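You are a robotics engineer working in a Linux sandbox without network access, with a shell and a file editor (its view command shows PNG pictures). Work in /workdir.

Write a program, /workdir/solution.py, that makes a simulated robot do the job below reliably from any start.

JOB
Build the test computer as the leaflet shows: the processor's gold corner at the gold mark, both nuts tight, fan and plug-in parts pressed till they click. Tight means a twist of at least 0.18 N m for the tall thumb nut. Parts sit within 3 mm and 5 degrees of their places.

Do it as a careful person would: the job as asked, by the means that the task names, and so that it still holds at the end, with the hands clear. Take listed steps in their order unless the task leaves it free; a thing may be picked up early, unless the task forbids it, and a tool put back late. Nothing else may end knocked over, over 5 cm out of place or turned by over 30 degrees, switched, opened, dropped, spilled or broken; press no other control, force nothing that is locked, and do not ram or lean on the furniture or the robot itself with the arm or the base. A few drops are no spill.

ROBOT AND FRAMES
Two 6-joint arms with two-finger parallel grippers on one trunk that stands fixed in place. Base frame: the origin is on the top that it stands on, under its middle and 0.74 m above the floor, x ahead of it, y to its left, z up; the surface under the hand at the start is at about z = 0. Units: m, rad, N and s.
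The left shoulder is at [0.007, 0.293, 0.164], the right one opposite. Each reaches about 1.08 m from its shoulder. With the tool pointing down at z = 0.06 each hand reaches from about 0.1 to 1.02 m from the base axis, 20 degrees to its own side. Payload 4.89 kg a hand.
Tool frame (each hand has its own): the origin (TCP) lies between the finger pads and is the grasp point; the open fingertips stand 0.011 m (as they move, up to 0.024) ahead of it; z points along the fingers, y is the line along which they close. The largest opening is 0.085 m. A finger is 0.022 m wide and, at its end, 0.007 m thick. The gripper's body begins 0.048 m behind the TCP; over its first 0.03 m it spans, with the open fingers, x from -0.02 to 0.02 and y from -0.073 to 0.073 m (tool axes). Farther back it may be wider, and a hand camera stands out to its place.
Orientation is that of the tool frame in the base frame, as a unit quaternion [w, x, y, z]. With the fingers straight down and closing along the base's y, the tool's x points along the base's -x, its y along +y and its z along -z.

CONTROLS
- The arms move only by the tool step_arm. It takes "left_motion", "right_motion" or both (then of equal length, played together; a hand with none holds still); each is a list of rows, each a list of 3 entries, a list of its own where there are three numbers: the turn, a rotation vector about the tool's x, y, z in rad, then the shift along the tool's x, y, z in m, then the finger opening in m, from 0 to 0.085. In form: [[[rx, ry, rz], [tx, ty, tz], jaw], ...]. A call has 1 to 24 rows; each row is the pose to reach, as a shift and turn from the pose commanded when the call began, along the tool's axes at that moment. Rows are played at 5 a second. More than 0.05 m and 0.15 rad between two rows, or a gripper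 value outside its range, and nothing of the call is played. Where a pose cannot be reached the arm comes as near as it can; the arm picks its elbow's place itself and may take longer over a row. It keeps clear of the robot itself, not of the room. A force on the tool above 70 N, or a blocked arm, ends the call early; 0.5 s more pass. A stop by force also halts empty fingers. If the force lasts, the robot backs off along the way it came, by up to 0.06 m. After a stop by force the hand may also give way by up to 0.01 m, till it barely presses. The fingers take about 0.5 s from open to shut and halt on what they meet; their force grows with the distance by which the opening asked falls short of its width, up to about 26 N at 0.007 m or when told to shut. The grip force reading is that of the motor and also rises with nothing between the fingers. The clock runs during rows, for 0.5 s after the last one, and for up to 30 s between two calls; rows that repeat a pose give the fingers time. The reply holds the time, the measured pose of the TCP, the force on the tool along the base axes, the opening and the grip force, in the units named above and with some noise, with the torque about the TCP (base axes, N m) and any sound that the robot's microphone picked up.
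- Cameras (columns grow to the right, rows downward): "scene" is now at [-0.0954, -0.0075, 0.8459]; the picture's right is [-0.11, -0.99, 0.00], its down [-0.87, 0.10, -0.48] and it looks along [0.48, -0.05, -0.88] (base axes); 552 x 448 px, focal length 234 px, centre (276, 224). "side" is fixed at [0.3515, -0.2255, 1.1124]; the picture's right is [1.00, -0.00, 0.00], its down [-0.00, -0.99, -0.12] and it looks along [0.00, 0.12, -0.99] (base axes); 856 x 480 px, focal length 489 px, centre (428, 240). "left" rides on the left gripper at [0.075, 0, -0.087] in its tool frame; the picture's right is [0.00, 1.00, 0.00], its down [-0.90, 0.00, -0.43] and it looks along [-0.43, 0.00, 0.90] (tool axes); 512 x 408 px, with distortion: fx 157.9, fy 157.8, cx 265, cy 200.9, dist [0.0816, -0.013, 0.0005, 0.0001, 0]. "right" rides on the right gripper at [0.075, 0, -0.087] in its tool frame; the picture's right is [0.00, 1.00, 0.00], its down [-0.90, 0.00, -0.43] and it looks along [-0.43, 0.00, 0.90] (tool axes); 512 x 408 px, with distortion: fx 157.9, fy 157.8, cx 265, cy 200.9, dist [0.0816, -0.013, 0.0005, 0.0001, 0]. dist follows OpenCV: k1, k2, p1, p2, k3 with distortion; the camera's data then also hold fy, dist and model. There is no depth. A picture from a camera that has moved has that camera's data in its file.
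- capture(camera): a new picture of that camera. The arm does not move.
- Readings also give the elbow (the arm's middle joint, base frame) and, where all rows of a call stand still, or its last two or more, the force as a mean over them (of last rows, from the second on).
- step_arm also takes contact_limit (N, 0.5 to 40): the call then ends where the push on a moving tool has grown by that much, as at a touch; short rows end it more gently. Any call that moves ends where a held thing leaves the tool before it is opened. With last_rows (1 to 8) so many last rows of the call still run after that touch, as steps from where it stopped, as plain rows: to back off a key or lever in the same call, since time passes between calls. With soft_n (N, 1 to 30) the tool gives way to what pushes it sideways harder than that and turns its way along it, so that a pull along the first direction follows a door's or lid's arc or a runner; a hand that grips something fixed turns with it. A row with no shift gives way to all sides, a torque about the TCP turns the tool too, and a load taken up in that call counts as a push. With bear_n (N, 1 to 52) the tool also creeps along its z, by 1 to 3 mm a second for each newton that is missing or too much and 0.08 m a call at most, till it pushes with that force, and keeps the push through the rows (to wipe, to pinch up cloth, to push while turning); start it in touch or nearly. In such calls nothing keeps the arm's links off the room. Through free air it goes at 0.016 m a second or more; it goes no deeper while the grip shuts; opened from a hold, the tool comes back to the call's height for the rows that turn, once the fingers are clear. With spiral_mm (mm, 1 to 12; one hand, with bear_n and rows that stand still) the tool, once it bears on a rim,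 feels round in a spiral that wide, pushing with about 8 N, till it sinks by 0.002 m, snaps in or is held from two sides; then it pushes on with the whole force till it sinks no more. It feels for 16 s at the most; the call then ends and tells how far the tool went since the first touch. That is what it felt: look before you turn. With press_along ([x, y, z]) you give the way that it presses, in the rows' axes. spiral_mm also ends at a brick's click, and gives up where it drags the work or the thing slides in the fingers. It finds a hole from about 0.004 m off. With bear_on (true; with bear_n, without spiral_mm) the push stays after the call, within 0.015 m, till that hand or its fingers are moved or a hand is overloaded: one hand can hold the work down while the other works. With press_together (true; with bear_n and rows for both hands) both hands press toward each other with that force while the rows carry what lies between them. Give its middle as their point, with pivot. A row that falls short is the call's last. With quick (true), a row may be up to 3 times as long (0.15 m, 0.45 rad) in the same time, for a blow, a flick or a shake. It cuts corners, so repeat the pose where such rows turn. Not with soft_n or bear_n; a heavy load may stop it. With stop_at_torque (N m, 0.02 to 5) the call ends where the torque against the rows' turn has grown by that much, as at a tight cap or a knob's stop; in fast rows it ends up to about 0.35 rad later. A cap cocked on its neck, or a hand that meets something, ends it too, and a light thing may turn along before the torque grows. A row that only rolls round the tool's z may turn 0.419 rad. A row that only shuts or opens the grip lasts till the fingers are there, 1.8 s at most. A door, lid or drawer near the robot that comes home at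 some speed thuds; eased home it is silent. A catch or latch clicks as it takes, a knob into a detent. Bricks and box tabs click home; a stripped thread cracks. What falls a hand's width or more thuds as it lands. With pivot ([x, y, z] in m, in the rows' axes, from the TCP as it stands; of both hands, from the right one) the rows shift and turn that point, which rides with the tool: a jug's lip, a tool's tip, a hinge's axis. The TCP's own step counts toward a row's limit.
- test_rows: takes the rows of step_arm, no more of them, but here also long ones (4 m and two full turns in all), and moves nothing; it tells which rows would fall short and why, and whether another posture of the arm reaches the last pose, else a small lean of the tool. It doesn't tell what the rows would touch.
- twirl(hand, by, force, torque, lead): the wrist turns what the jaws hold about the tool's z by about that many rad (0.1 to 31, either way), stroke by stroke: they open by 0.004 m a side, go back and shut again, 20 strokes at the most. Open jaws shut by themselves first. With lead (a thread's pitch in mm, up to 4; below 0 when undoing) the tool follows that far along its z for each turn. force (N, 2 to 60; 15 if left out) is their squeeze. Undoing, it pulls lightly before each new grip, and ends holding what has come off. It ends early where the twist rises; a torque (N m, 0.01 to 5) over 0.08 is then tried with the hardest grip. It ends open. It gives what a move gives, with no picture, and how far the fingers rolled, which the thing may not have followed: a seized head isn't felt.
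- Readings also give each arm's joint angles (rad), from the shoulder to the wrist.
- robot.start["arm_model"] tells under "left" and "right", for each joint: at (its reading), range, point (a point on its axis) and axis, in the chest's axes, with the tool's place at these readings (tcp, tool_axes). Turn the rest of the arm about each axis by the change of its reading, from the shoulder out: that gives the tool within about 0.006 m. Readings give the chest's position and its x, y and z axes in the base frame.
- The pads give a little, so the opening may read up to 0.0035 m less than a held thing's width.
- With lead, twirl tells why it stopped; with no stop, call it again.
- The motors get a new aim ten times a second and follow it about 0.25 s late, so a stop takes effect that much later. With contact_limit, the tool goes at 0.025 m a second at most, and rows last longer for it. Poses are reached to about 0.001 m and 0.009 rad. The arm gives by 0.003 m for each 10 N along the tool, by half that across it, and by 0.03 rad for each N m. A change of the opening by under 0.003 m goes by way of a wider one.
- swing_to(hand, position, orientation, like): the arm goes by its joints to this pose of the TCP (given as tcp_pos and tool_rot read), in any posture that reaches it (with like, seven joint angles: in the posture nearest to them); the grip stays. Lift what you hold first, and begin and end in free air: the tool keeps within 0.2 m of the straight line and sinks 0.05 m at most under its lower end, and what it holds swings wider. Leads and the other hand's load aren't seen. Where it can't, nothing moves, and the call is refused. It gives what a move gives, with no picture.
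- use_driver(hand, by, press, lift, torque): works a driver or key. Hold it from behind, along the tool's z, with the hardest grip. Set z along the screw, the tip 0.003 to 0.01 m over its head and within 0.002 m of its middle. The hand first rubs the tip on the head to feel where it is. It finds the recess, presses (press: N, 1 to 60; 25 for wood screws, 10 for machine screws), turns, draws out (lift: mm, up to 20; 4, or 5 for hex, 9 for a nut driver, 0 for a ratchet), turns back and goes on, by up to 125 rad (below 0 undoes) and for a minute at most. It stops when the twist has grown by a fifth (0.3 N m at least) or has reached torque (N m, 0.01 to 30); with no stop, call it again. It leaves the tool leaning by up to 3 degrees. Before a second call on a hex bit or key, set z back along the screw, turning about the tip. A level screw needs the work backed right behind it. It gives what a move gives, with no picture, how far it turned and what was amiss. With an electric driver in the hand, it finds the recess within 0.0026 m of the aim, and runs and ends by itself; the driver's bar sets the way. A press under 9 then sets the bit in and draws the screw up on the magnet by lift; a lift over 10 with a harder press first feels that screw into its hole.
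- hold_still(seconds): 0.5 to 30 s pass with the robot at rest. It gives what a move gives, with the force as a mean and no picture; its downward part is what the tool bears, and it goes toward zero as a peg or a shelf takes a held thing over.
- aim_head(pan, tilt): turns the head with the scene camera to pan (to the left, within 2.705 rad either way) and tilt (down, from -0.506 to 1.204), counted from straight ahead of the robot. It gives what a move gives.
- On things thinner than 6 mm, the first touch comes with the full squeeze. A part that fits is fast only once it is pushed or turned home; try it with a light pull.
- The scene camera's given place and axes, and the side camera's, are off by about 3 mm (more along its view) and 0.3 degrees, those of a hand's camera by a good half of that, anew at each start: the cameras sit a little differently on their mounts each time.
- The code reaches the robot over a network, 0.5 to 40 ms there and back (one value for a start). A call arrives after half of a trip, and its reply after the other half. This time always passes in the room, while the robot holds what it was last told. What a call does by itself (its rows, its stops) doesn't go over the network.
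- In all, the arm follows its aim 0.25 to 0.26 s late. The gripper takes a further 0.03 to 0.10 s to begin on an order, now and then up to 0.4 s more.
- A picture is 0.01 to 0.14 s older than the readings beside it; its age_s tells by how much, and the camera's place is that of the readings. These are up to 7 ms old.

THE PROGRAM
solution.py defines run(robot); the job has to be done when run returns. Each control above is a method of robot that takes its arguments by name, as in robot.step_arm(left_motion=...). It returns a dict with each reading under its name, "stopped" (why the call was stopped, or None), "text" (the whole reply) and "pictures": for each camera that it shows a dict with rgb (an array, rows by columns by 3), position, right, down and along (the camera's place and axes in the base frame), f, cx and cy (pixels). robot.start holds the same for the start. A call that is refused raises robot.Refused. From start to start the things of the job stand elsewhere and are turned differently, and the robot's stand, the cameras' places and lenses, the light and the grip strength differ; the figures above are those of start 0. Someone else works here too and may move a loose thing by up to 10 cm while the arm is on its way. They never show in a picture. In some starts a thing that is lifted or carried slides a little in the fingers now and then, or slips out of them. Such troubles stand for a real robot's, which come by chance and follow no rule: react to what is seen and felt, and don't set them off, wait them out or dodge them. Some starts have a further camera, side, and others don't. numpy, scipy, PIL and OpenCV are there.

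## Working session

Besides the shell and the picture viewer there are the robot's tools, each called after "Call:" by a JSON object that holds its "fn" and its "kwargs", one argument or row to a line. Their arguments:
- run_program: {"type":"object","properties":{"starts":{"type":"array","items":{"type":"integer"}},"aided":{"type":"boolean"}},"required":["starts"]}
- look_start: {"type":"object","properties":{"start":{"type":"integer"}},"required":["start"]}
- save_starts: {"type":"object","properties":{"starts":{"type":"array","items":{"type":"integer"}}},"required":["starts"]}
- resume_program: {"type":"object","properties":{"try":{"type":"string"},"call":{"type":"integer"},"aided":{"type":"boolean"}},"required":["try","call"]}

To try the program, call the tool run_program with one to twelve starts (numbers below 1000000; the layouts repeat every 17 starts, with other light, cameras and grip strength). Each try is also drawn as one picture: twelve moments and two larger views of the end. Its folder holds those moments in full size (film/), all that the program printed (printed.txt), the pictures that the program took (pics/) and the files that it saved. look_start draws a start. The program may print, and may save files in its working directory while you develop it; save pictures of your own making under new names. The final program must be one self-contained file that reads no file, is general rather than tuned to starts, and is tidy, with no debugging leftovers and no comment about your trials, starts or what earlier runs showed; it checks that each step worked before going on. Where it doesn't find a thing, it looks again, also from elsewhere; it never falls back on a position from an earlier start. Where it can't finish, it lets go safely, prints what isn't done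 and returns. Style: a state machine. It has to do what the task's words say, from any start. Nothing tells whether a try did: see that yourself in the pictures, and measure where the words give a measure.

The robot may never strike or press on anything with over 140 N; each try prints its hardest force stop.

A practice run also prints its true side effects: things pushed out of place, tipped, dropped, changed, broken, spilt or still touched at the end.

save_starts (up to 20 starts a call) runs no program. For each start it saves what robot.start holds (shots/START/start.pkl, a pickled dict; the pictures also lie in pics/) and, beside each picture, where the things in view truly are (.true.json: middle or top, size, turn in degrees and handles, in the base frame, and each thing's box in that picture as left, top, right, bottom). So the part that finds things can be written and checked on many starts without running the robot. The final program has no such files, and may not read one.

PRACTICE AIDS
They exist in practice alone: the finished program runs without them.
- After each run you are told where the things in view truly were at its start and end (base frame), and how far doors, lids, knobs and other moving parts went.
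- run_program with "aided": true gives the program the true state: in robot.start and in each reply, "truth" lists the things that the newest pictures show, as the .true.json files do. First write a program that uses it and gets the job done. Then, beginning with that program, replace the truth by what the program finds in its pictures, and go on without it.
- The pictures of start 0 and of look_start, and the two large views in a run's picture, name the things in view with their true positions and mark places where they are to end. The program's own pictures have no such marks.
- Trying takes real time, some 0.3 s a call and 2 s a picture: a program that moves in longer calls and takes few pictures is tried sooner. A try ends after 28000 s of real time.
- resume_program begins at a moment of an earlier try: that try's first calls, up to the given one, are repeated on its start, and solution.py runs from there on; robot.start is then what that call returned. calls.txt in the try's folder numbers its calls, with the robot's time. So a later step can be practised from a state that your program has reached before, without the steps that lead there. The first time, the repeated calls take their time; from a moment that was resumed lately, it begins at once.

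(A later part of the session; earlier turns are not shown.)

```bash
cd /workdir && cat src/h_plan.py
```

```text
# ----------------------------------------------------------------------------
# What stands where, and the ways round it
# ----------------------------------------------------------------------------

MAINBOARD, KIT, LEAFLET, PINS = mainboard_shape(), kit_shape(), leaflet_shape(), pins_shape()
LOOSE_LAYER = block((-200, 900), (-900, 900), (0, 50))


class Bench:
    """What is known about the things on the bench."""

    def __init__(self):
        self.kit = self.board = self.leaflet = None
        self.parts = parts_list()

    def fixed(self):
        boxes = MAST
        if self.kit is not None:
            boxes += (BENCH + KIT.boxes).at(self.kit) + MAINBOARD.boxes.at(self.board)
        if self.leaflet is not None:
            boxes += (LEAFLET.boxes.at(LEAN) + block((70, 195), around(0, 420), (0, 120))).at(self.leaflet)
        return boxes

    def ground(self):
        """What nothing can sink into."""
        return (BENCH[:1] + KIT.boxes[:1]).at(self.kit) + MAINBOARD.boxes[:1].at(self.board)

    def things(self, *without):
        """All that is known to stand about."""
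        parts = [part for part in self.parts if part not in without]
        return self.fixed() + total(part.suspects + (Boxes() if part.pose is None else part.boxes) for part in parts)

    def move_board(self, board):
        for part in self.parts:
            if part.fitted:
                part.pose = board @ inverse(self.board) @ part.pose
        self.board = board

    def stowed(self, part, pose):
        """Whether a part at this pose is in its holder."""
        return part.holder is not None and max(apart(pose, self.kit @ part.holder)) < 6

    def places(self):
        places = carry(self.kit, grid_of((0, 0), 290, 550))
        return places[places[:, 0] > 20]

    def slots_near(self, part):
        """Poses in its holder or its socket that a part may have fallen into."""
        slots = [self.kit @ part.holder] if part.holder is not None else []
        slots += [raised(self.seats(part)[0], 5)] * (part.design.fastening == CLICKED)
        return [slot for slot in slots if norm(carry(slot, part.design.middle) - part.middle) < 60]

    def seats(self, part):
        return [self.board @ part.seat @ spin for spin in part.design.turns]

    def seat_near(self, part, pose):
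        return min(self.seats(part), key=lambda seat: apart(seat, pose)[1])

    def astray(self, part):
        """How far the top of a part is beside its place, and how far above or below it."""
        way = carry(part.pose, part.design.crown) - carry(self.seat_near(part, part.pose), part.design.crown)
        return norm(way[:, :2]).max(), max(way[:, 2].max(), -way[:, 2].min() - 1.2 * (part.design.fastening == CLICKED))

    def sits_right(self, part):
        """Whether a part is at its place. One that can be pressed is first held to a finer measure than is needed."""
        beside, above = self.astray(part)
        spare = max(0, 1.2 - 0.6 * part.thumbings) if part.design.fastening == CLICKED else 0
        return beside < part.design.leeway - spare and above < 2.8 - spare


def clearance(hand, joints, gripper, obstacles):
    """How near the arm, with the gripper's boxes, comes to the obstacles or to its own foot."""
    links = hand.arm.links(joints)
    gripper = gripper.at(hand.arm.forward(joints))
    return min((links[2:] + gripper).gap(obstacles), (links[7:] + gripper).gap(links[:3]) - 10)


def explore(first, last, passable):
    """Stops on a way between two postures, found by chance steps from both ends; or None."""
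    trees = [[first]], [[last]]
    for attempt in range(700):
        mine, theirs = trees[attempt % 2], trees[1 - attempt % 2]
        path = mine[int(len(mine) * np.sqrt(CHANCE.random()))]
        step = path[-1] + CHANCE.normal(size=6) * CHANCE.uniform(0.05, 0.4) * (1, 0.7, 1, 1.3, 1, 1)
        if passable(path[-1], step):
            mine.append(path + [step])
            nearest = min(theirs, key=lambda other: norm(other[-1] - step))
            if passable(step, nearest[-1]):
                stops, short = (mine[-1] + nearest[::-1])[::-1 if attempt % 2 else 1], [first]
                while len(stops) > 1:
                    stops = stops[next((k for k in range(len(stops) - 1, 1, -1) if passable(stops[0], stops[k])), 1):]
                    short.append(stops[0])
                return short
    return None


def routes(hand, goal, things, opening=None, inventions=2):
    """Ways, as rows, for the hand to a pose without touching anything; first those that go up, across and down."""
    arm = hand.arm
    first, last = arm.solve(hand.aim, hand.joints), arm.solve(goal)
    if last is None:
        return
    first, origin = hand.joints if first is None else first, hand.aim
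    gripper = hand.gripper() + (Boxes() if opening is None else hand.gripper(opening))
    near = things + hand.other.body()
    ends = [(obstacles, [clearance(hand, joints, gripper, obstacles) for joints in (first, last)]) for obstacles in (near, LOOSE_LAYER)]

    def free(joints):
        """The hand may be close to things only near the ends of its way."""
        away = norm(arm.forward(joints)[:3, 3] - [origin[:3, 3], goal[:3, 3]])
        return all(clearance(hand, joints, gripper, obstacles) > min(13, *(np.array(rooms) - 2 + slope * np.maximum(away - slack, 0)))
                   for (obstacles, rooms), slack, slope in zip(ends, (45, 15), (0.15, 0.4)))

    def passable(start, end):
        return arm.allows(end) and all(map(free, arm.swing(start, end, 18)[::-1]))

    for height in (0, 110, 150, 200, 260, 330):
        top, over = (raised(pose, max(0, height - pose[2, 3])) for pose in (origin, goal))
        rise, sink = arm.line(first, top), arm.line(last, over)
        if rise and sink and passable(rise[-1], sink[-1]) and all(map(free, rise + sink)):
            across = arm.swing(rise[-1], sink[-1])
            path = rise[1:] + rise[1:][-1:] + across + sink[:0:-1] + [last] * (len(sink) > 1)
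            yield [arm.forward(joints) for joints in path[:-1]] + [goal]
    for _ in range(inventions):
        stops = explore(first, last, passable)
        if stops is None:
            return
        yield [arm.forward(joints) for start, end in zip(stops, stops[1:]) for joints in arm.swing(start, end, 30) + [end]][:-1] + [goal]


def overhead(point, yaw, forward=0.0, sideways=0.0):
    """The tool pointing down, with its camera above the given point, or that far behind or beside it."""
    return shift(*point) @ turn(Z, yaw) @ shift(75 - forward, sideways, 0) @ DOWN


def viewpoints(hand, bench, part, earlier):
    """Two nearby poses from which the hand's camera sees a part well, from its two long sides and not as in the earlier views."""
    point, top, shape = part.middle, part.top, part.design.shape
    things, gripper = bench.things() + hand.other.home_body, hand.gripper(WIDE)
    points = carry(part.pose, shape.edges[::len(shape.edges) // 40, :3])
    screens = (bench.things(part) + hand.other.home_body).near(point, 200).grown(-1)
    points = np.r_[points[points[:, 2] > point[2]], [point + (top - point[2]) * Z]]

    @functools.lru_cache(maxsize=None)
    def hidden(*eye):
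        return screens.crossed(points, eye).any(1).mean() + sum(max(0, 0.5 - norm(view.eye - eye) / 150) for view in earlier)

    best, best_cost = None, np.inf
    for slant, yaw, lift, forward, offset in itertools.product((0, 35, -25), range(0, 360, 30), (45, 70, 100), (25, -15, 65), (0, -45, 45)):
        cost = 3 * abs(slant) + 0.5 * lift + 0.3 * abs(offset) + 0.15 * abs(forward - 25) + 10 * (forward > 25)
        if cost > best_cost:
            continue
        stance = shift(*point[:2], top) @ turn(Z, yaw) @ turn(Y, slant)
        poses = [stance @ overhead((0, 0, lift), 0, forward, offset + side) for side in (-60, 60)]
        cost += 0.06 * apart(poses[0], hand.aim)[1] + 0.25 * abs(poses[0][:3, 1] @ part.pose[:3, :3]) @ part.design.size
        if cost < best_cost:
            cost += 90 * sum(hidden(*(pose @ hand.mount)[:3, 3]) for pose in poses)
        if cost > best_cost:
            continue
        if all(gripper.at(pose).gap(things) > 14 for pose in poses):
            joints = [hand.arm.solve(pose) for pose in poses]
            if all(one is not None and clearance(hand, one, gripper, things) > 14 for one in joints):
                if abs(joints[0][5] - joints[1][5]) < 1.5:
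                    best, best_cost = poses, cost
    return best and sorted(best, key=lambda pose: apart(pose, hand.aim)[0])


def watchpoints(hand, bench, moves, dips, distances):
    """Poses from which a hand with shut fingers sees the other one's load from the side; the best first.

    moves: where the other hand is going to be meanwhile.
    """
    holder, things = hand.other, bench.things()
    point, size = holder.load[:3, 3], holder.part.design.size
    near = things + total(holder.gripper().at(pose) + holder.arm.links(holder.joints).at(shift(*(pose - holder.tool)[:3, 3]))
                          for pose in [holder.tool] + moves)
    screens = things + (knuckles(holder.opening) + PALM + CAMERA_BODY).at(holder.tool)
    own = unit(point - (holder.tool @ holder.mount)[:3, 3])
    options = []
    for bearing, dip, distance in itertools.product(range(0, 360, 15), dips, distances):
        camera = shift(*point) @ turn(Z, bearing) @ turn(Y, 90 + dip) @ shift(0, 0, -distance)
        sight = camera[:3, 2]
        if not screens.crossed(np.array([point]), camera[:3, 3]).any():
            broadside = abs(sight @ holder.load[:3, :3]) @ unit(1 / size)
            cost = distance / 30 + dip / 40 + 4 * abs(sight @ own) - 2 * broadside + 1.5 * hand.sign * sight[1]
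            for roll, askance in itertools.product(range(0, 360, 45), (15, 32)):
                pose = camera @ turn(Z, roll) @ turn(X, -askance) @ inverse(MOUNT)
                options.append((cost + askance / 40 + 0.008 * apart(pose, hand.aim)[1], pose))
    for _, pose in sorted(options, key=lambda option: option[0]):
        gripper = hand_boxes(0).at(pose)
        on_own_side = hand.sign * (carry(pose, -200 * Z) - carry(holder.tool, -200 * Z))[1] > 60
        if on_own_side and gripper.gap(LOOSE_LAYER) > 6 and gripper.gap(near) > 14:
            joints = hand.arm.solve(pose)
            if joints is not None and clearance(hand, joints, hand_boxes(0), near) > 14:
                yield pose


class Reach:
    """A grip that a hand can take, or leave, on a part at a pose."""

    def __init__(self, hand, grip, pose, opening, cost):
        self.hand, self.grip, self.opening, self.cost = hand, grip, opening, cost
        self.pose, self.tool = pose, pose @ grip.pose


def swept(opening, width):
    """The room that the gripper needs to come in, shut and go."""
    return hand_boxes(opening) + hand_boxes(opening).at(shift(0, 0, -22)) + hand_boxes(width)[:6]


def fits_part(design, grip, opening):
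    body = design.shape.boxes.at(inverse(grip.pose))
    rest = body[design.shape.boxes.distances(np.array([grip.core]))[0] > 0]
    return swept(opening, round(grip.width + 1.5, 1)).gap(rest) > 0.2 and hand_boxes(grip.width)[6:].gap(body) > 1.5


def opening_for(design, grip, pose, things):
    """The cost and the size of the best opening that there is room for round a grip; or None."""
    tool = pose @ grip.pose
    near, options = things.near(tool[:3, 3], 220), []
    for spare in (16, 10, 6, 3.5):
        opening = min(WIDE, grip.width + spare)
        room = swept(opening, grip.width).at(tool).gap(near, far=5.0)
        if room > -1.8 if grip.taken else room > 0.3 and fits_part(design, grip, opening):
            options.append((4 / (max(room, 0) + 0.7) + 12 / (opening - grip.width) - 10 * min(room, 0), opening))
    return min(options, default=None)


def reach_for(hand, design, grip, pose, things, known):
    """The Reach for a grip; None if it can't be had."""
    tool = pose @ grip.pose
    slant = np.degrees(np.arccos(np.clip(-tool[2, 2], -1, 1)))
    steepest = 26 if design is BUZZER and pose[2, 2] > 0.9 else 56  # its pins are brought round by turning the wrist
    if slant > steepest + 8 * grip.taken:
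        return None
    key = (id(grip), id(pose))
    if key not in known:
        known[key] = opening_for(design, grip, pose, things)
    if known[key] is None:
        return None
    cost, opening = known[key]
    joints = hand.arm.solve(tool)
    if joints is None or hand.arm.solve(raised(tool, 50), joints) is None or hand.arm.solve(tool @ shift(0, 0, -45)) is None:
        return None
    links = hand.arm.links(joints)
    front = links[7:] + hand_boxes(opening).at(tool)
    if min(links[2:].gap(things), front.gap(links[:3]) - 10, (links + front).gap(hand.other.home_body) - 15) < 10 - 5 * grip.taken:
        return None
    cost += 0.05 * slant + 0.004 * abs(tool[1, 3] - 250 * hand.sign) + 0.1 * abs(joints[5])
    return Reach(hand, grip, pose, opening, cost)


def reaches(hands, design, grips, poses, things, wanted):
    """The cheapest ways to hold a part at one of the poses."""
    found, known = [], {}
    for grip in grips:
        if len(found) >= wanted and grip.cost > sorted(way.grip.cost + way.cost for way in found)[wanted - 1] - 1.5:
            break
        ways = (reach_for(hand, design, grip, pose, things, known) for hand in hands for pose in poses)
        found += [way for way in ways if way]
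    return sorted(found, key=lambda way: way.grip.cost + way.cost)


def plan_direct(hands, bench, part, pose, grips):
    """The best pair of a Reach at the part and a Reach at its seat with one and the same grip, or None."""
    things, seats, known = bench.things(part), bench.seats(part), {}
    best, best_cost = None, np.inf
    for grip in grips:
        if grip.cost + 3 > best_cost:
            break
        if (seats[0] @ grip.pose)[2, 2] > -0.55:
            continue
        for hand in hands:
            pick = reach_for(hand, part.design, grip, pose, things, known)
            for seat in seats if pick and grip.cost + pick.cost + 1.5 < best_cost else []:
                put = reach_for(hand, part.design, grip, seat, things, known)
                if put and grip.cost + pick.cost + put.cost < best_cost:
                    best, best_cost = (pick, put), grip.cost + pick.cost + put.cost
    return best, best_cost


def clear_spots(hand, bench):
    """Poses in which a hand can leave its load to rest with nothing else near; the handiest first."""
    design, things = hand.part.design, bench.things()
    floor, places = Floor(things), carry(bench.kit, grid_of((20, 200 * hand.sign), 240, 330))[::7]
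    for (margin, drop), (rest, yaw) in itertools.product(((35, 0), (12, 0), (35, 25)), resting_ways(hand)):
        offsets = spread(-1, 1, 0.15) * (max(design.size) / 2 + margin)
        heights = np.array([floor.under(places[:, 0] + x, places[:, 1] + y) for x in offsets for y in offsets])
        level = (np.ptp(heights, axis=0) < 1) & (heights[0] < 10)
        nearest = sorted(places[level] + heights[0, level, None] * Z, key=lambda place: norm(place - (420, 200 * hand.sign, 0)))
        pose = turn(Z, yaw) @ rest
        low = design.shape.boxes.at(pose).bounds()[0][:, 2].min()
        low = max(low - drop, hand.gripper().at(pose @ inverse(hand.carried)).bounds()[0][:, 2].min())  # the fingers may land first
        for place in nearest[:240:12]:
            spot = shift(*place - carry(pose, design.middle) * (1, 1, 0) - low * Z) @ pose
            tool = spot @ inverse(hand.carried)
            joints = hand.arm.solve(tool)
            if joints is not None and hand.gripper().at(tool).gap(things) > -2:
                if clearance(hand, joints, hand.gripper().at(shift(0, 0, -20)), things + hand.other.home_body) > 8:
                    yield spot
                    break


def filling(boxes, step):
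    """Points all through the boxes."""
    return np.concatenate([carry(pose, list(itertools.product(*(spread(-half, half, step) for half in halves))))
                           for pose, halves in zip(boxes.poses, boxes.halves)])


def heading(part):
    """The level frame at a part's middle whose x runs along the part."""
    x, y, _ = part.pose[:3, np.argmax(part.design.size * norm(part.pose[:2, :3].T))]
    return shift(*part.middle) @ turn(Z, np.degrees(np.arctan2(y, x)))


def rough_grips(bench, part):
    """Pinches, from above, of whatever stands out of a part that lies wedged; the likeliest to hold first."""
    points, things, grips = filling(part.boxes, 1.5), bench.things(part).near(part.middle, 150), []
    for yaw, roll in itertools.product((0, 90), (0, -15, 15, -30, 30)):
        facing = heading(part) @ turn(Z, yaw) @ turn(X, roll) @ DOWN
        local = carry(inverse(facing), points)
        for offset, depth in itertools.product(spread(*np.percentile(local[:, 0], (5, 95)), 10), (2.5, 4, 6, 9, 13)):
            strip = local[abs(local[:, 0] - offset) < 11]
            reach = strip[:, 2].min() + depth
            sides = strip[strip[:, 2] < reach, 1]
            width = min(WIDE, round(np.ptp(sides) + 2, 1))
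            tips = facing @ shift(offset, sides.min() + np.ptp(sides) / 2, reach)
            between = block(around(0, 22), around(0, width), (-20, tip_depth(0) - tip_depth(width))).at(tips)
            if width < WIDE - 6 and between.gap(things) > 0:
                tool, cost = tips @ shift(0, 0, -tip_depth(width)), 45 / depth + 0.06 * abs(offset) + 0.1 * abs(roll)
                grips += [Grip(inverse(part.pose) @ tool @ turn(Z, flip), width, part.design.middle, depth, cost, rough=True)
                          for flip in (0, 180)]
    return sorted(grips, key=lambda grip: grip.cost)


def shoves(hands, bench, part):
    """Pairs of a Reach for shut fingers behind a part and a level step that pushes it onto even ground; the best first."""
    things, boxes = bench.things(part).near(part.middle, 350), part.boxes
    floor, walls = Floor(things), things + total(hand.foot for hand in hands)
    points, surroundings = filling(boxes, 1.5), filling(boxes.grown(14), 5)
    options = []
    for bearing in range(0, 360, 30):
        facing = heading(part) @ turn(Z, bearing)
        for length in range(15, 170, 15):
            step = length * facing[:3, 0]
            if boxes.at(shift(*step + 3 * Z)).gap(walls) < min(boxes.gap(walls), 0) - 0.5:
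                break
            heights = floor.under(*(surroundings + step).T[:2]).clip(8, points[:, 2].min() + 20)
            options.append((abs(heights - np.median(heights)).mean() + length / 300 + CHANCE.uniform(0, 0.5), facing, length))
    for _, facing, length in sorted(options, key=lambda option: option[0])[:30]:
        local = carry(inverse(facing), points)
        for height, yaw in itertools.product(spread(local[:, 2].min() + 2, local[:, 2].max() - 2, 2), (0, 180, 90, 270)):
            upper = local[local[:, 2] > height]
            side = np.median(upper[:, 1])
            rear = upper[abs(upper[:, 1] - side) < 14, 0].min()
            tool = facing @ shift(rear - 18, side, height) @ turn(Z, yaw) @ DOWN @ shift(0, 0, -tip_depth(0))
            moves = [shift(*way * facing[:3, 0]) for way in spread(0, length + 6, 12)]
            if all(hand_boxes(0).at(move @ tool).gap(things) > 1 for move in moves):
                grip = Grip(inverse(part.pose) @ tool, 0, part.design.middle, taken=True)
                for hand in hands:
                    ways = [reach_for(hand, part.design, grip, move @ part.pose, things, {}) for move in (moves[0], moves[-1])]
                    if all(ways):
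                        yield ways[0], length * facing[:3, 0]


def resting_ways(hand):
    """The ways that the load may rest, with the tool at least partly above it, each turned several ways.

    If there is none, the load is tilted and will settle when it is let go.
    """
    def pointing(rest):
        return (rest @ inverse(hand.carried))[:3, 2]

    design = hand.part.design
    spins = [turn(Z, angle) for angle in range(0, 360, 15)] if design.rolls else design.turns
    rests = [min((rest @ spin for spin in spins), key=lambda rest: pointing(rest)[2]) for rest in design.rests]
    best = min(rests, key=lambda rest: pointing(rest)[2])
    tilted = turn(unit(np.cross(Z, pointing(best))), np.degrees(np.arccos(np.clip(-pointing(best)[2], -1, 1))) - 45) @ best
    return itertools.product([rest for rest in rests if pointing(rest)[2] < -0.5] or [tilted], (0, 90, 180, 270, 45, 135, 225, 315))


def hands_clear(design, giver, taker, opening):
    """How much room the two grippers leave each other when both are on a part."""
    held = swept(min(WIDE, giver.width + 8), giver.width).at(giver.pose)
    return held.gap(swept(opening, taker.width).at(taker.pose), far=6.0)


def meeting(bench, giver, give, taker, take):
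    """A pose in free air at which both hands can hold the part."""
    things = bench.things() + LOOSE_LAYER
    one, two = give.pose[:3, 2], take.pose[:3, 2]
    across = unit(one - two)
    down = unit(one + two) if norm(one + two) > 0.3 else give.pose[:3, 0]
    local = axes_from(-down, -giver.sign * across)
    centre = (give.pose[:3, 3] + take.pose[:3, 3]) / 2
    usual = itertools.product((330, 400), (170, 240), (0, -25, 25, 180), (0, -25, 25), [0])
    face_to_face = itertools.product((400,), (310,), (0, 90, 180, 270), (-40, 40), (0, -15, 15))
    best, best_cost = None, np.inf
    for x, z, pitch, yaw, roll in usual if one @ two > -0.8 else face_to_face:
        pose = shift(x, 0, z) @ turn(Z, yaw) @ turn(X, roll) @ turn(Y, pitch) @ inverse(frame(local, centre))
        joints = [hand.arm.solve(pose @ grip.pose) for hand, grip in ((giver, give), (taker, take))]
        if joints[0] is None or joints[1] is None:
            continue
        cost = sum(abs(own[4] - np.pi / 2) + 0.3 * abs(own[3] - 2.1) for own in joints) + 0.002 * z
        if cost < best_cost:
            back = [hand.arm.solve(pose @ grip.pose @ shift(0, 0, -70), own) for hand, grip, own in zip((giver, taker), (give, take), joints)]
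            cases = [(hand, own, hand.other.arm.links(joints[1 - k])) for k, hand in enumerate((giver, taker)) for own in (joints[k], back[k])]
            if all(own is not None and clearance(hand, own, hand_boxes(WIDE), things + other) > 15 for hand, own, other in cases):
                best, best_cost = pose, cost
    return best


def plan_handover(picks, bench, part):
    """A Reach at the part, a Reach at its seat for the other hand, and a pose to pass it on; or None."""
    design, things = part.design, bench.things(part)
    upright = [grip for grip in design.grips if grip.pose[2, 2] < -0.99 or grip in design.special]
    hands = {pick.hand.other for pick in picks}
    puts = reaches(hands, design, upright, bench.seats(part), things, 150)
    pairs = sorted(((pick.grip.cost + pick.cost + put.grip.cost + put.cost, pick, put) for pick in picks for put in puts
                    if put.hand is not pick.hand and pick.grip.pose[:3, 2] @ put.grip.pose[:3, 2] < 0.4), key=lambda pair: pair[0])
    usable, rooms = [], {}
    for cost, pick, put in pairs:
        if usable and cost > min(usable, key=lambda pair: pair[0])[0] + 1:
            break
        key = (id(pick.grip), id(put.grip))
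        if key not in rooms:
            rooms[key] = hands_clear(design, pick.grip, put.grip, min(WIDE, put.grip.width + 10))
        if rooms[key] > 1.5:
            usable.append((cost + 8 / rooms[key], pick, put))
    for cost, pick, put in sorted(usable, key=lambda pair: pair[0])[:12]:
        pose = meeting(bench, pick.hand, pick.grip, put.hand, put.grip)
        if pose is not None:
            return (pick, put, pose), cost
    return None, np.inf
```

```bash
cd /workdir && sed -n 107,260p runs/026_start19/detail.txt | cut -c1-210 | grep -v "^    board\|^    stock"
```

```text
   INJECT memory module 1 [  -7. -156.   40.]
find memory module 1 #163 t282 real247
    guesses memory module 1 [ 224. -237.   16.] [ 210. -237.   17.] [ 244. -232.   20.]
inspect memory module 1 #173 t292 real264
    measure memory module 1 1.17 [ 0.2  0.6 -1.2  1.5 -2.4 -0.5] ['0.99', '1.32'] tilt 69  e-t[0.3 0.2 0.4] y-92 t67
    measure memory module 1 1.17 [-0.3 -0.1  0.7 -0.7 -0.   0.1] ['0.99', '1.33'] tilt 74  e-t[ 0.4 -0.5  1.7] y-92 t67
    measure memory module 1 1.17 [ 0.2 -0.   0.1  0.1 -1.2  0.4] ['0.99', '1.33'] tilt 74  e-t[ 0.4 -0.5  1.7] y-92 t67
    measure memory module 1 0.49 [-0.3 -0.5  0.9  1.   0.7  0.4] ['0.47', '0.50'] tilt 152 
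    measure memory module 1 1.17 [ 0.1 -0.5  0.6 -4.3 -0.7 -0. ] ['0.99', '1.32'] tilt 69  e-t[0.3 0.2 0.4] y-92 t67
    measure memory module 1 0.68 [ 0.3  0.  -0.3 -0.5  0.1  0.1] ['0.55', '0.79'] tilt 110  e-t[0.8 5.9 2.5] y-92 t67
    measure memory module 1 0.98 [ 0.   0.  -0.2 -0.3 -0.1  0.1] ['0.78', '1.17'] tilt 111  e-t[0.6 6.  2.5] y-92 t67
    cred 1.17 doubt 0.00 [ 224.3 -236.8   15.4] tilt 69  e-t[0.3 0.2 0.4] y-92 t67
judge memory module 1 #178 t303 real274
plan memory module 1 #178 t303 real274
    - -> - 
shove memory module 1 #178 t303 real275
     #180 r t313 [ 302.3 -234.    39.1] F [ 0.2 -0.4  0.7]  o0.0 ["stopped in row 9 (right hand): the force on the tool changed by as much as was asked; the commanded pose now lies on the row's line, as far alo
inspect memory module 1 #184 t319 real287
    measure memory module 1 0.67 [ 0.  -0.3 -1.2  2.4  1.1  2.3] ['0.40', '0.92'] tilt 67  e-t[-14.6   0.2   1.8] y0 t90
    measure memory module 1 1.25 [ 3.5 -0.1 -0.5  0.7  0.2 -0.1] ['1.29', '1.19'] tilt 88  e-t[-0.1 -0.5  0.8] y0 t90
    measure memory module 1 1.25 [-0.2  0.1 -1.   2.8 -0.6 -0.3] ['1.29', '1.19'] tilt 88  e-t[-0.1 -0.5  0.8] y0 t90
    measure memory module 1 1.25 [-0.2 -0.1 -0.7  1.7 -0.7 -0.2] ['1.29', '1.19'] tilt 88  e-t[-0.1 -0.5  0.8] y0 t90
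    measure memory module 1 0.86 [-0.1 -0.  -0.1 -0.5 -0.1 -0.1] ['0.79', '0.75'] tilt 91  e-t[-0.2  5.7  1. ] y0 t90
    measure memory module 1 1.13 [ 0.  -0.  -0.1 -0.3 -0.1 -0.1] ['1.09', '0.98'] tilt 91  e-t[-0.1  5.7  1. ] y0 t90
    cred 0.98 doubt 0.00 [ 222.9 -237.5   13.8] tilt 88  e-t[-0.1 -0.5  0.8] y0 t90
    measure memory module 1 1.19 [ 0.1  0.2 -0.3  0.   0.1  0. ] ['1.26', '1.22', '1.16', '1.05'] tilt 88  e-t[ 0.  -0.3  0.6] y0 t90
    measure memory module 1 1.19 [ 0.1 -0.1 -0.8  0.3  0.5  0.1] ['1.26', '1.22', '1.16', '1.05'] tilt 88  e-t[ 0.  -0.3  0.6] y0 t90
    measure memory module 1 1.19 [-0.1  0.  -2.2  6.1 -0.1 -0.6] ['1.27', '1.22', '1.17', '1.06'] tilt 88  e-t[ 0.  -0.3  0.6] y0 t90
    measure memory module 1 1.19 [-0.2 -0.  -0.4  0.5 -0.2 -0.3] ['1.27', '1.22', '1.17', '1.05'] tilt 88  e-t[ 0.  -0.3  0.6] y0 t90
    measure memory module 1 0.83 [ 0.3 -0.  -0.3 -0.6  0.3  0. ] ['0.76', '0.76', '0.85', '0.72'] tilt 91  e-t[0.4 5.9 0.6] y0 t90
    measure memory module 1 1.10 [-0.  -0.  -0.1 -0.3 -0.  -0. ] ['1.04', '0.98', '1.14', '0.98'] tilt 91  e-t[-0.   5.8  0.7] y0 t90
    cred 0.98 doubt 0.00 [ 223.  -237.3   13.6] tilt 88  e-t[ 0.  -0.3  0.6] y0 t90
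judge memory module 1 #192 t333 real308
plan memory module 1 #192 t333 real308
    - -> - 
pluck memory module 1 #192 t333 real309
inspect memory module 1 #192 t333 real310
    measure memory module 1 1.25 [-0.1 -0.1  0.1  0.2  0.  -0. ] ['1.23', '1.24'] tilt 88  e-t[-0.1 -0.5  0.7] y0 t90
    measure memory module 1 1.25 [ 0.  -0.2 -0.5  1.1 -0.1 -0.1] ['1.23', '1.24'] tilt 88  e-t[-0.1 -0.5  0.7] y0 t90
    measure memory module 1 1.25 [ 0.1 -0.1 -0.6  2.4  0.6 -0.2] ['1.23', '1.24'] tilt 88  e-t[-0.1 -0.5  0.7] y0 t90
    measure memory module 1 0.56 [ 1.1 -0.6 -1.3  0.  -2.8  0.2] ['0.70', '0.37'] tilt 58 
    measure memory module 1 1.25 [ 0.2  0.  -0.8  1.8 -0.6 -0.1] ['1.23', '1.24'] tilt 88  e-t[-0.1 -0.5  0.7] y0 t90
    measure memory module 1 0.83 [ 0.  -0.  -0.1 -0.4 -0.1 -0.1] ['0.73', '0.74'] tilt 91  e-t[-0.1  5.7  1. ] y0 t90
    measure memory module 1 1.16 [ 0.  -0.  -0.1 -0.3 -0.1 -0.1] ['1.07', '1.02'] tilt 91  e-t[-0.1  5.7  1. ] y0 t90
    cred 1.03 doubt 0.00 [ 222.9 -237.5   13.7] tilt 88  e-t[-0.1 -0.5  0.7] y0 t90
    measure memory module 1 1.18 [ 0.  -0.   0.  -0.2 -0.1 -0. ] ['1.23', '1.24', '0.94', '1.19'] tilt 88  e-t[-0.  -0.5  0.7] y0 t90
    measure memory module 1 1.18 [ 0.1 -0.2 -0.3  1.2  0.5  0.1] ['1.23', '1.24', '0.94', '1.19'] tilt 88  e-t[-0.  -0.5  0.7] y0 t90
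    measure memory module 1 1.19 [-0.   0.1 -1.4  2.4 -0.4 -0.1] ['1.23', '1.24', '0.94', '1.19'] tilt 88  e-t[-0.  -0.5  0.7] y0 t90
    measure memory module 1 0.43 [ 1.1 -1.4 -1.6 -4.  -0.5  1. ] ['0.82', '0.09', '-0.01', '0.78'] tilt 51 
    measure memory module 1 1.19 [-0.  -0.  -0.  -0.  -0.1 -0.2] ['1.23', '1.24', '0.95', '1.19'] tilt 88  e-t[-0.  -0.5  0.7] y0 t90
    measure memory module 1 0.77 [ 0.1 -0.  -0.1 -0.6  0.  -0. ] ['0.71', '0.71', '0.56', '0.76'] tilt 91  e-t[0.  5.7 0.9] y0 t90
    measure memory module 1 1.08 [ 0.  -0.  -0.1 -0.4  0.  -0. ] ['1.07', '1.01', '0.78', '1.00'] tilt 91  e-t[-0.1  5.7  0.9] y0 t90
    cred 1.17 doubt 0.00 [ 223.  -237.5   13.7] tilt 88  e-t[-0.  -0.5  0.7] y0 t90
judge memory module 1 #202 t353 real334
plan memory module 1 #202 t353 real334
    - -> - 
shove memory module 1 #202 t353 real335
     #204 r t364 [ 297.3 -234.6   38.9] F [ 0.  -0.3  0. ]  o0.0 ["stopped in row 9 (right hand): the force on the tool changed by as much as was asked; the commanded pose now lies on the row's line, as far alo
inspect memory module 1 #208 t370 real347
    measure memory module 1 0.67 [-0.4  0.1  0.6 -1.1 -0.1 -0. ] ['0.74', '0.58'] tilt 90 
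    measure memory module 1 1.19 [ 0.1 -0.2  0.1 -2.2  0.4  0.2] ['1.28', '1.07'] tilt 90  e-t[-0.2 -0.4  0.5] y0 t90
    measure memory module 1 1.19 [-0.4  0.   1.  -2.4  0.7 -0.3] ['1.28', '1.07'] tilt 90  e-t[-0.2 -0.4  0.5] y0 t90
    measure memory module 1 0.36 [ 0.9 -0.6 -1.6 -3.2 -0.9 -0.8] ['0.53', '0.13'] tilt 53 
    measure memory module 1 1.19 [-0.2  0.2  0.3 -0.   0.4 -0. ] ['1.28', '1.07'] tilt 90  e-t[-0.2 -0.4  0.5] y0 t90
    measure memory module 1 0.70 [-0.  -0.  -0.2 -0.3  0.  -0. ] ['0.74', '0.52'] tilt 90  e-t[-0.3  5.8  0.4] y0 t90
    measure memory module 1 1.04 [ 0.  -0.  -0.1 -0.2 -0.  -0. ] ['1.06', '0.84'] tilt 90  e-t[-0.2  5.8  0.5] y0 t90
    cred 1.19 doubt 0.00 [ 222.8 -237.4   13.5] tilt 90  e-t[-0.2 -0.4  0.5] y0 t90
    measure memory module 1 1.18 [ 0.2 -0.  -0.2  0.5 -0.2 -0.1] ['1.28', '1.06', '1.14', '1.12'] tilt 89  e-t[ 0.  -0.4  0.5] y0 t90
    measure memory module 1 1.18 [ 0.3 -0.2 -0.  -0.3  0.8  0.5] ['1.28', '1.06', '1.14', '1.11'] tilt 89  e-t[ 0.  -0.4  0.5] y0 t90
    measure memory module 1 1.18 [-0.2  0.   0.1  0.7 -0.3 -0.4] ['1.28', '1.06', '1.14', '1.12'] tilt 89  e-t[ 0.  -0.4  0.5] y0 t90
    measure memory module 1 0.39 [ 0.1 -0.2  0.1 -1.4 -0.6 -0.2] ['0.13', '0.56', '0.57', '0.32'] tilt 107 
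    measure memory module 1 1.18 [ 0.3  0.1  0.4 -0.8  0.1 -0.2] ['1.28', '1.06', '1.14', '1.12'] tilt 89  e-t[ 0.  -0.4  0.5] y0 t90
    measure memory module 1 0.75 [-0.1 -0.  -0.4 -1.1  0.2  0.1] ['0.74', '0.53', '0.69', '0.79'] tilt 89  e-t[-0.1  5.8  0.5] y0 t90
    measure memory module 1 1.08 [-0.   0.  -0.3 -0.9  0.2  0.1] ['1.05', '0.82', '0.99', '1.12'] tilt 90  e-t[-0.   5.8  0.5] y0 t90
    cred 1.14 doubt 0.00 [ 223.  -237.4   13.5] tilt 89  e-t[ 0.  -0.4  0.5] y0 t90
judge memory module 1 #219 t384 real366
plan memory module 1 #219 t384 real366
    - -> - 
pluck memory module 1 #219 t384 real367
inspect memory module 1 #219 t384 real368
    measure memory module 1 1.23 [ 0.2  0.  -0.2  1.1  0.4  0.2] ['1.22', '1.21'] tilt 88  e-t[ 0.2 -0.4  0.6] y0 t90
    measure memory module 1 1.23 [ 0.1 -0.1 -0.3  0.8 -0.2 -0. ] ['1.22', '1.21'] tilt 88  e-t[ 0.2 -0.4  0.6] y0 t90
    measure memory module 1 1.23 [-0.3 -0.  -0.5  1.4 -0.1 -0.2] ['1.22', '1.21'] tilt 88  e-t[ 0.2 -0.4  0.6] y0 t90
    measure memory module 1 0.61 [ 0.5 -1.  -2.6 -1.9 -0.3  1. ] ['1.02', '0.16'] tilt 62  e-t[-0.7  8.1 11.8] y0 t90
    measure memory module 1 1.23 [ 0.  -0.1 -0.6  1.3 -0.1 -0.2] ['1.22', '1.21'] tilt 88  e-t[ 0.2 -0.4  0.6] y0 t90
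    measure memory module 1 0.83 [-0.   0.  -0.1 -0.5 -0.2 -0.1] ['0.75', '0.71'] tilt 91  e-t[0.1 5.8 0.8] y0 t90
    measure memory module 1 1.15 [ 0.   0.  -0.1 -0.3 -0.2 -0.1] ['1.04', '1.00'] tilt 91  e-t[0.1 5.8 0.8] y0 t90
    cred 1.09 doubt 0.00 [ 223.2 -237.4   13.6] tilt 88  e-t[ 0.2 -0.4  0.6] y0 t90
    measure memory module 1 1.18 [-0.  -0.   0.1 -0.2 -0.1 -0. ] ['1.22', '1.19', '0.97', '1.22'] tilt 88  e-t[ 0.2 -0.4  0.6] y0 t90
    measure memory module 1 1.18 [-0.  -0.1 -0.2  0.7  0.2  0. ] ['1.22', '1.19', '0.97', '1.22'] tilt 89  e-t[ 0.2 -0.4  0.6] y0 t90
    measure memory module 1 1.18 [-0.1 -0.  -0.4  0.5 -0.4 -0.2] ['1.22', '1.19', '0.97', '1.22'] tilt 88  e-t[ 0.2 -0.4  0.6] y0 t90
    measure memory module 1 1.18 [ 0.1 -0.  -0.2  1.6  0.2 -0.1] ['1.22', '1.19', '0.97', '1.22'] tilt 88  e-t[ 0.2 -0.4  0.6] y0 t90
    measure memory module 1 0.78 [-0.  -0.  -0.1 -0.6 -0.1 -0.1] ['0.74', '0.71', '0.53', '0.75'] tilt 91  e-t[0.1 5.8 0.8] y0 t90
    measure memory module 1 1.08 [ 0.   0.  -0.1 -0.5 -0.1 -0.1] ['1.05', '0.99', '0.79', '1.05'] tilt 91  e-t[0.1 5.8 0.8] y0 t90
    cred 1.23 doubt 0.00 [ 223.2 -237.4   13.6] tilt 88  e-t[ 0.2 -0.4  0.6] y0 t90
judge memory module 1 #229 t401 real389
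plan memory module 1 #229 t401 real389
    - -> - 
shove memory module 1 #229 t401 real390
     #231 r t412 [ 296.  -232.3   38.6] F [ 0.4 -0.5  1.6]  o0.0 ["stopped in row 9 (right hand): the force on the tool changed by as much as was asked; the commanded pose now lies on the row's line, as far alo
inspect memory module 1 #235 t417 real400
    measure memory module 1 0.62 [-1.2 -0.1  1.1 -1.5 -0.2 -0. ] ['0.68', '0.55'] tilt 90 
    measure memory module 1 1.14 [-0.3 -0.1  0.8 -2.5 -0.3  0.4] ['1.24', '1.00'] tilt 90  e-t[-0.1 -0.6  0.7] y0 t90
    measure memory module 1 1.14 [ 0.  -0.1  0.9 -3.2  0.  -0.2] ['1.24', '1.00'] tilt 90  e-t[-0.1 -0.6  0.7] y0 t90
    measure memory module 1 0.42 [-1.3  0.1 -0.8 -0.6 -2.9  1.4] ['0.74', '-0.02'] tilt 98 
    measure memory module 1 1.14 [-0.   0.1  0.7 -1.4  0.1 -0. ] ['1.24', '1.00'] tilt 90  e-t[-0.1 -0.6  0.7] y0 t90
    measure memory module 1 0.72 [ 0.  -0.1 -0.2 -0.5  0.1 -0. ] ['0.77', '0.56'] tilt 89  e-t[-0.1  5.6  0.6] y0 t90
    measure memory module 1 1.03 [ 0.  -0.  -0.1 -0.3 -0.  -0. ] ['1.05', '0.84'] tilt 90  e-t[-0.1  5.6  0.7] y0 t90
    cred 1.14 doubt 0.00 [ 222.9 -237.6   13.7] tilt 90  e-t[-0.1 -0.6  0.7] y0 t90
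    measure memory module 1 1.16 [ 0.1 -0.  -0.5  1.2 -0.1 -0.2] ['1.27', '1.05', '1.08', '1.13'] tilt 89  e-t[ 0.  -0.6  0.6] y0 t90
    measure memory module 1 1.16 [-0.1  0.  -0.1  0.8 -0.   0.2] ['1.27', '1.05', '1.08', '1.13'] tilt 89  e-t[ 0.  -0.6  0.6] y0 t90
    measure memory module 1 1.16 [-0.2  0.   0.2  0.3  0.4 -0.5] ['1.27', '1.05', '1.08', '1.13'] tilt 89  e-t[ 0.  -0.6  0.6] y0 t90
    measure memory module 1 0.35 [ 0.5  0.5 -0.8 -1.7 -1.3 -0.1] ['-0.00', '0.41', '0.80', '0.05'] tilt 68  e-t[-2.2 -2.2 13.6] y0 t90
    measure memory module 1 1.16 [-0.   0.1  0.3  0.8  0.2 -0.1] ['1.27', '1.05', '1.08', '1.13'] tilt 89  e-t[ 0.  -0.6  0.6] y0 t90
    measure memory module 1 0.75 [-0.1  0.  -0.6 -1.5  0.2  0.2] ['0.76', '0.56', '0.70', '0.77'] tilt 90  e-t[-0.   5.6  0.5] y0 t90
    measure memory module 1 1.07 [-0.  -0.  -0.5 -1.4  0.2  0.1] ['1.04', '0.83', '1.03', '1.08'] tilt 90  e-t[0.  5.6 0.5] y0 t90
    cred 1.14 doubt 0.00 [ 223.  -237.6   13.6] tilt 89  e-t[ 0.  -0.6  0.6] y0 t90
judge memory module 1 #244 t429 real418
plan memory module 1 #244 t429 real418
    - -> - 
pluck memory module 1 #244 t429 real419
inspect memory module 1 #244 t429 real421
    measure memory module 1 1.26 [ 0.1 -0.1  0.1  0.5  0.2  0.2] ['1.27', '1.22'] tilt 88  e-t[ 0.1 -0.7  0.8] y0 t90
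    measure memory module 1 1.26 [ 0.  -0.2 -0.4  1.4 -0.1  0.1] ['1.27', '1.22'] tilt 88  e-t[ 0.1 -0.7  0.8] y0 t90
    measure memory module 1 1.26 [-0.2  0.  -0.7  2.3  0.4  0. ] ['1.27', '1.22'] tilt 88  e-t[ 0.1 -0.7  0.8] y0 t90
    measure memory module 1 0.59 [ 0.4 -0.6 -1.3  0.8 -0.4  0.7] ['1.02', '0.12'] tilt 59 
    measure memory module 1 1.26 [-0.   0.  -0.3  1.3 -0.1 -0.1] ['1.27', '1.22'] tilt 88  e-t[ 0.1 -0.7  0.8] y0 t90
    measure memory module 1 0.83 [ 0.1 -0.  -0.1 -0.4 -0.1 -0.1] ['0.75', '0.71'] tilt 91  e-t[0.1 5.5 1. ] y0 t90
    measure memory module 1 1.18 [ 0.  -0.  -0.1 -0.3 -0.1 -0.1] ['1.09', '1.04'] tilt 91  e-t[0.  5.5 1. ] y0 t90
    cred 1.03 doubt 0.00 [ 223.1 -237.7   13.8] tilt 88  e-t[ 0.1 -0.7  0.8] y0 t90
    measure memory module 1 1.20 [-0.1  0.  -0.  -0.2 -0.1 -0.1] ['1.25', '1.26', '0.95', '1.20'] tilt 89  e-t[ 0.  -0.6  0.7] y0 t90
    measure memory module 1 1.20 [-0.1 -0.1 -0.4  1.3 -0.3 -0. ] ['1.25', '1.26', '0.95', '1.20'] tilt 89  e-t[ 0.  -0.6  0.7] y0 t90
    measure memory module 1 1.20 [ 0.1  0.  -0.  -0.2 -0.6 -0.1] ['1.25', '1.26', '0.95', '1.20'] tilt 89  e-t[ 0.  -0.6  0.7] y0 t90
    measure memory module 1 1.20 [ 0.  -0.1 -0.  -0.6 -0.2 -0.1] ['1.25', '1.26', '0.95', '1.20'] tilt 89  e-t[ 0.  -0.6  0.7] y0 t90
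    measure memory module 1 0.77 [ 0.1 -0.1 -0.1 -0.5  0.1 -0. ] ['0.71', '0.72', '0.57', '0.71'] tilt 91  e-t[0.1 5.5 0.9] y0 t90
    measure memory module 1 1.10 [ 0.  -0.  -0.  -0.4  0.1 -0. ] ['1.07', '1.04', '0.80', '1.04'] tilt 91  e-t[0.  5.5 0.9] y0 t90
    cred 1.14 doubt 0.00 [ 223.  -237.6   13.7] tilt 89  e-t[ 0.  -0.6  0.7] y0 t90
judge memory module 1 #252 t444 real438
plan memory module 1 #252 t444 real438
    - -> - 
shove memory module 1 #252 t444 real439
     #254 r t455 [ 299.9 -234.9   38.9] F [-0.7 -1.   1.2]  o0.0 ["stopped in row 9 (right hand): the force on the tool changed by as much as was asked; the commanded pose now lies on the row's line, as far alo
inspect memory module 1 #258 t461 real448
    measure memory module 1 0.57 [-0.2  0.1  1.  -0.3  0.4  0.1] ['0.54', '0.57'] tilt 89 
    measure memory module 1 0.56 [-0.1 -0.1 -0.7 -0.2 -2.4 -0.4] ['0.55', '0.51'] tilt 90 
    measure memory module 1 1.23 [-0.1  0.1 -0.2  1.3 -0.4 -0. ] ['1.15', '1.29'] tilt 89  e-t[-0.  -0.5  0.6] y0 t90
    measure memory module 1 1.23 [ 0.1 -0.1 -0.1  0.2 -0.1 -0.2] ['1.15', '1.29'] tilt 89  e-t[-0.  -0.5  0.6] y0 t90
    measure memory module 1 0.75 [-0.1 -0.  -0.1 -0.7 -0.1 -0. ] ['0.63', '0.86'] tilt 90  e-t[-0.1  5.7  0.7] y0 t90
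    measure memory module 1 1.02 [-0.  -0.  -0.  -0.6 -0.1 -0. ] ['0.86', '1.16'] tilt 90  e-t[-0.1  5.7  0.8] y0 t90
    cred 1.18 doubt 0.00 [ 223.  -237.5   13.6] tilt 89  e-t[-0.  -0.5  0.6] y0 t90
    measure memory module 1 1.18 [ 0.  -0.1  0.1 -0.  -0.2 -0.1] ['1.15', '1.28', '1.15', '1.06'] tilt 89  e-t[ 0.  -0.6  0.6] y0 t90
    measure memory module 1 1.18 [ 0.3 -0.1 -0.1 -0.3 -0.   0.2] ['1.15', '1.28', '1.15', '1.06'] tilt 89  e-t[ 0.  -0.6  0.6] y0 t90
    measure memory module 1 1.18 [ 0.2 -0.2 -0.4  0.6 -0.  -0.3] ['1.15', '1.28', '1.15', '1.06'] tilt 89  e-t[ 0.  -0.6  0.6] y0 t90
    measure memory module 1 1.18 [ 0.3 -0.  -0.2  0.9 -0.4 -0.2] ['1.15', '1.28', '1.15', '1.06'] tilt 89  e-t[ 0.  -0.6  0.6] y0 t90
```

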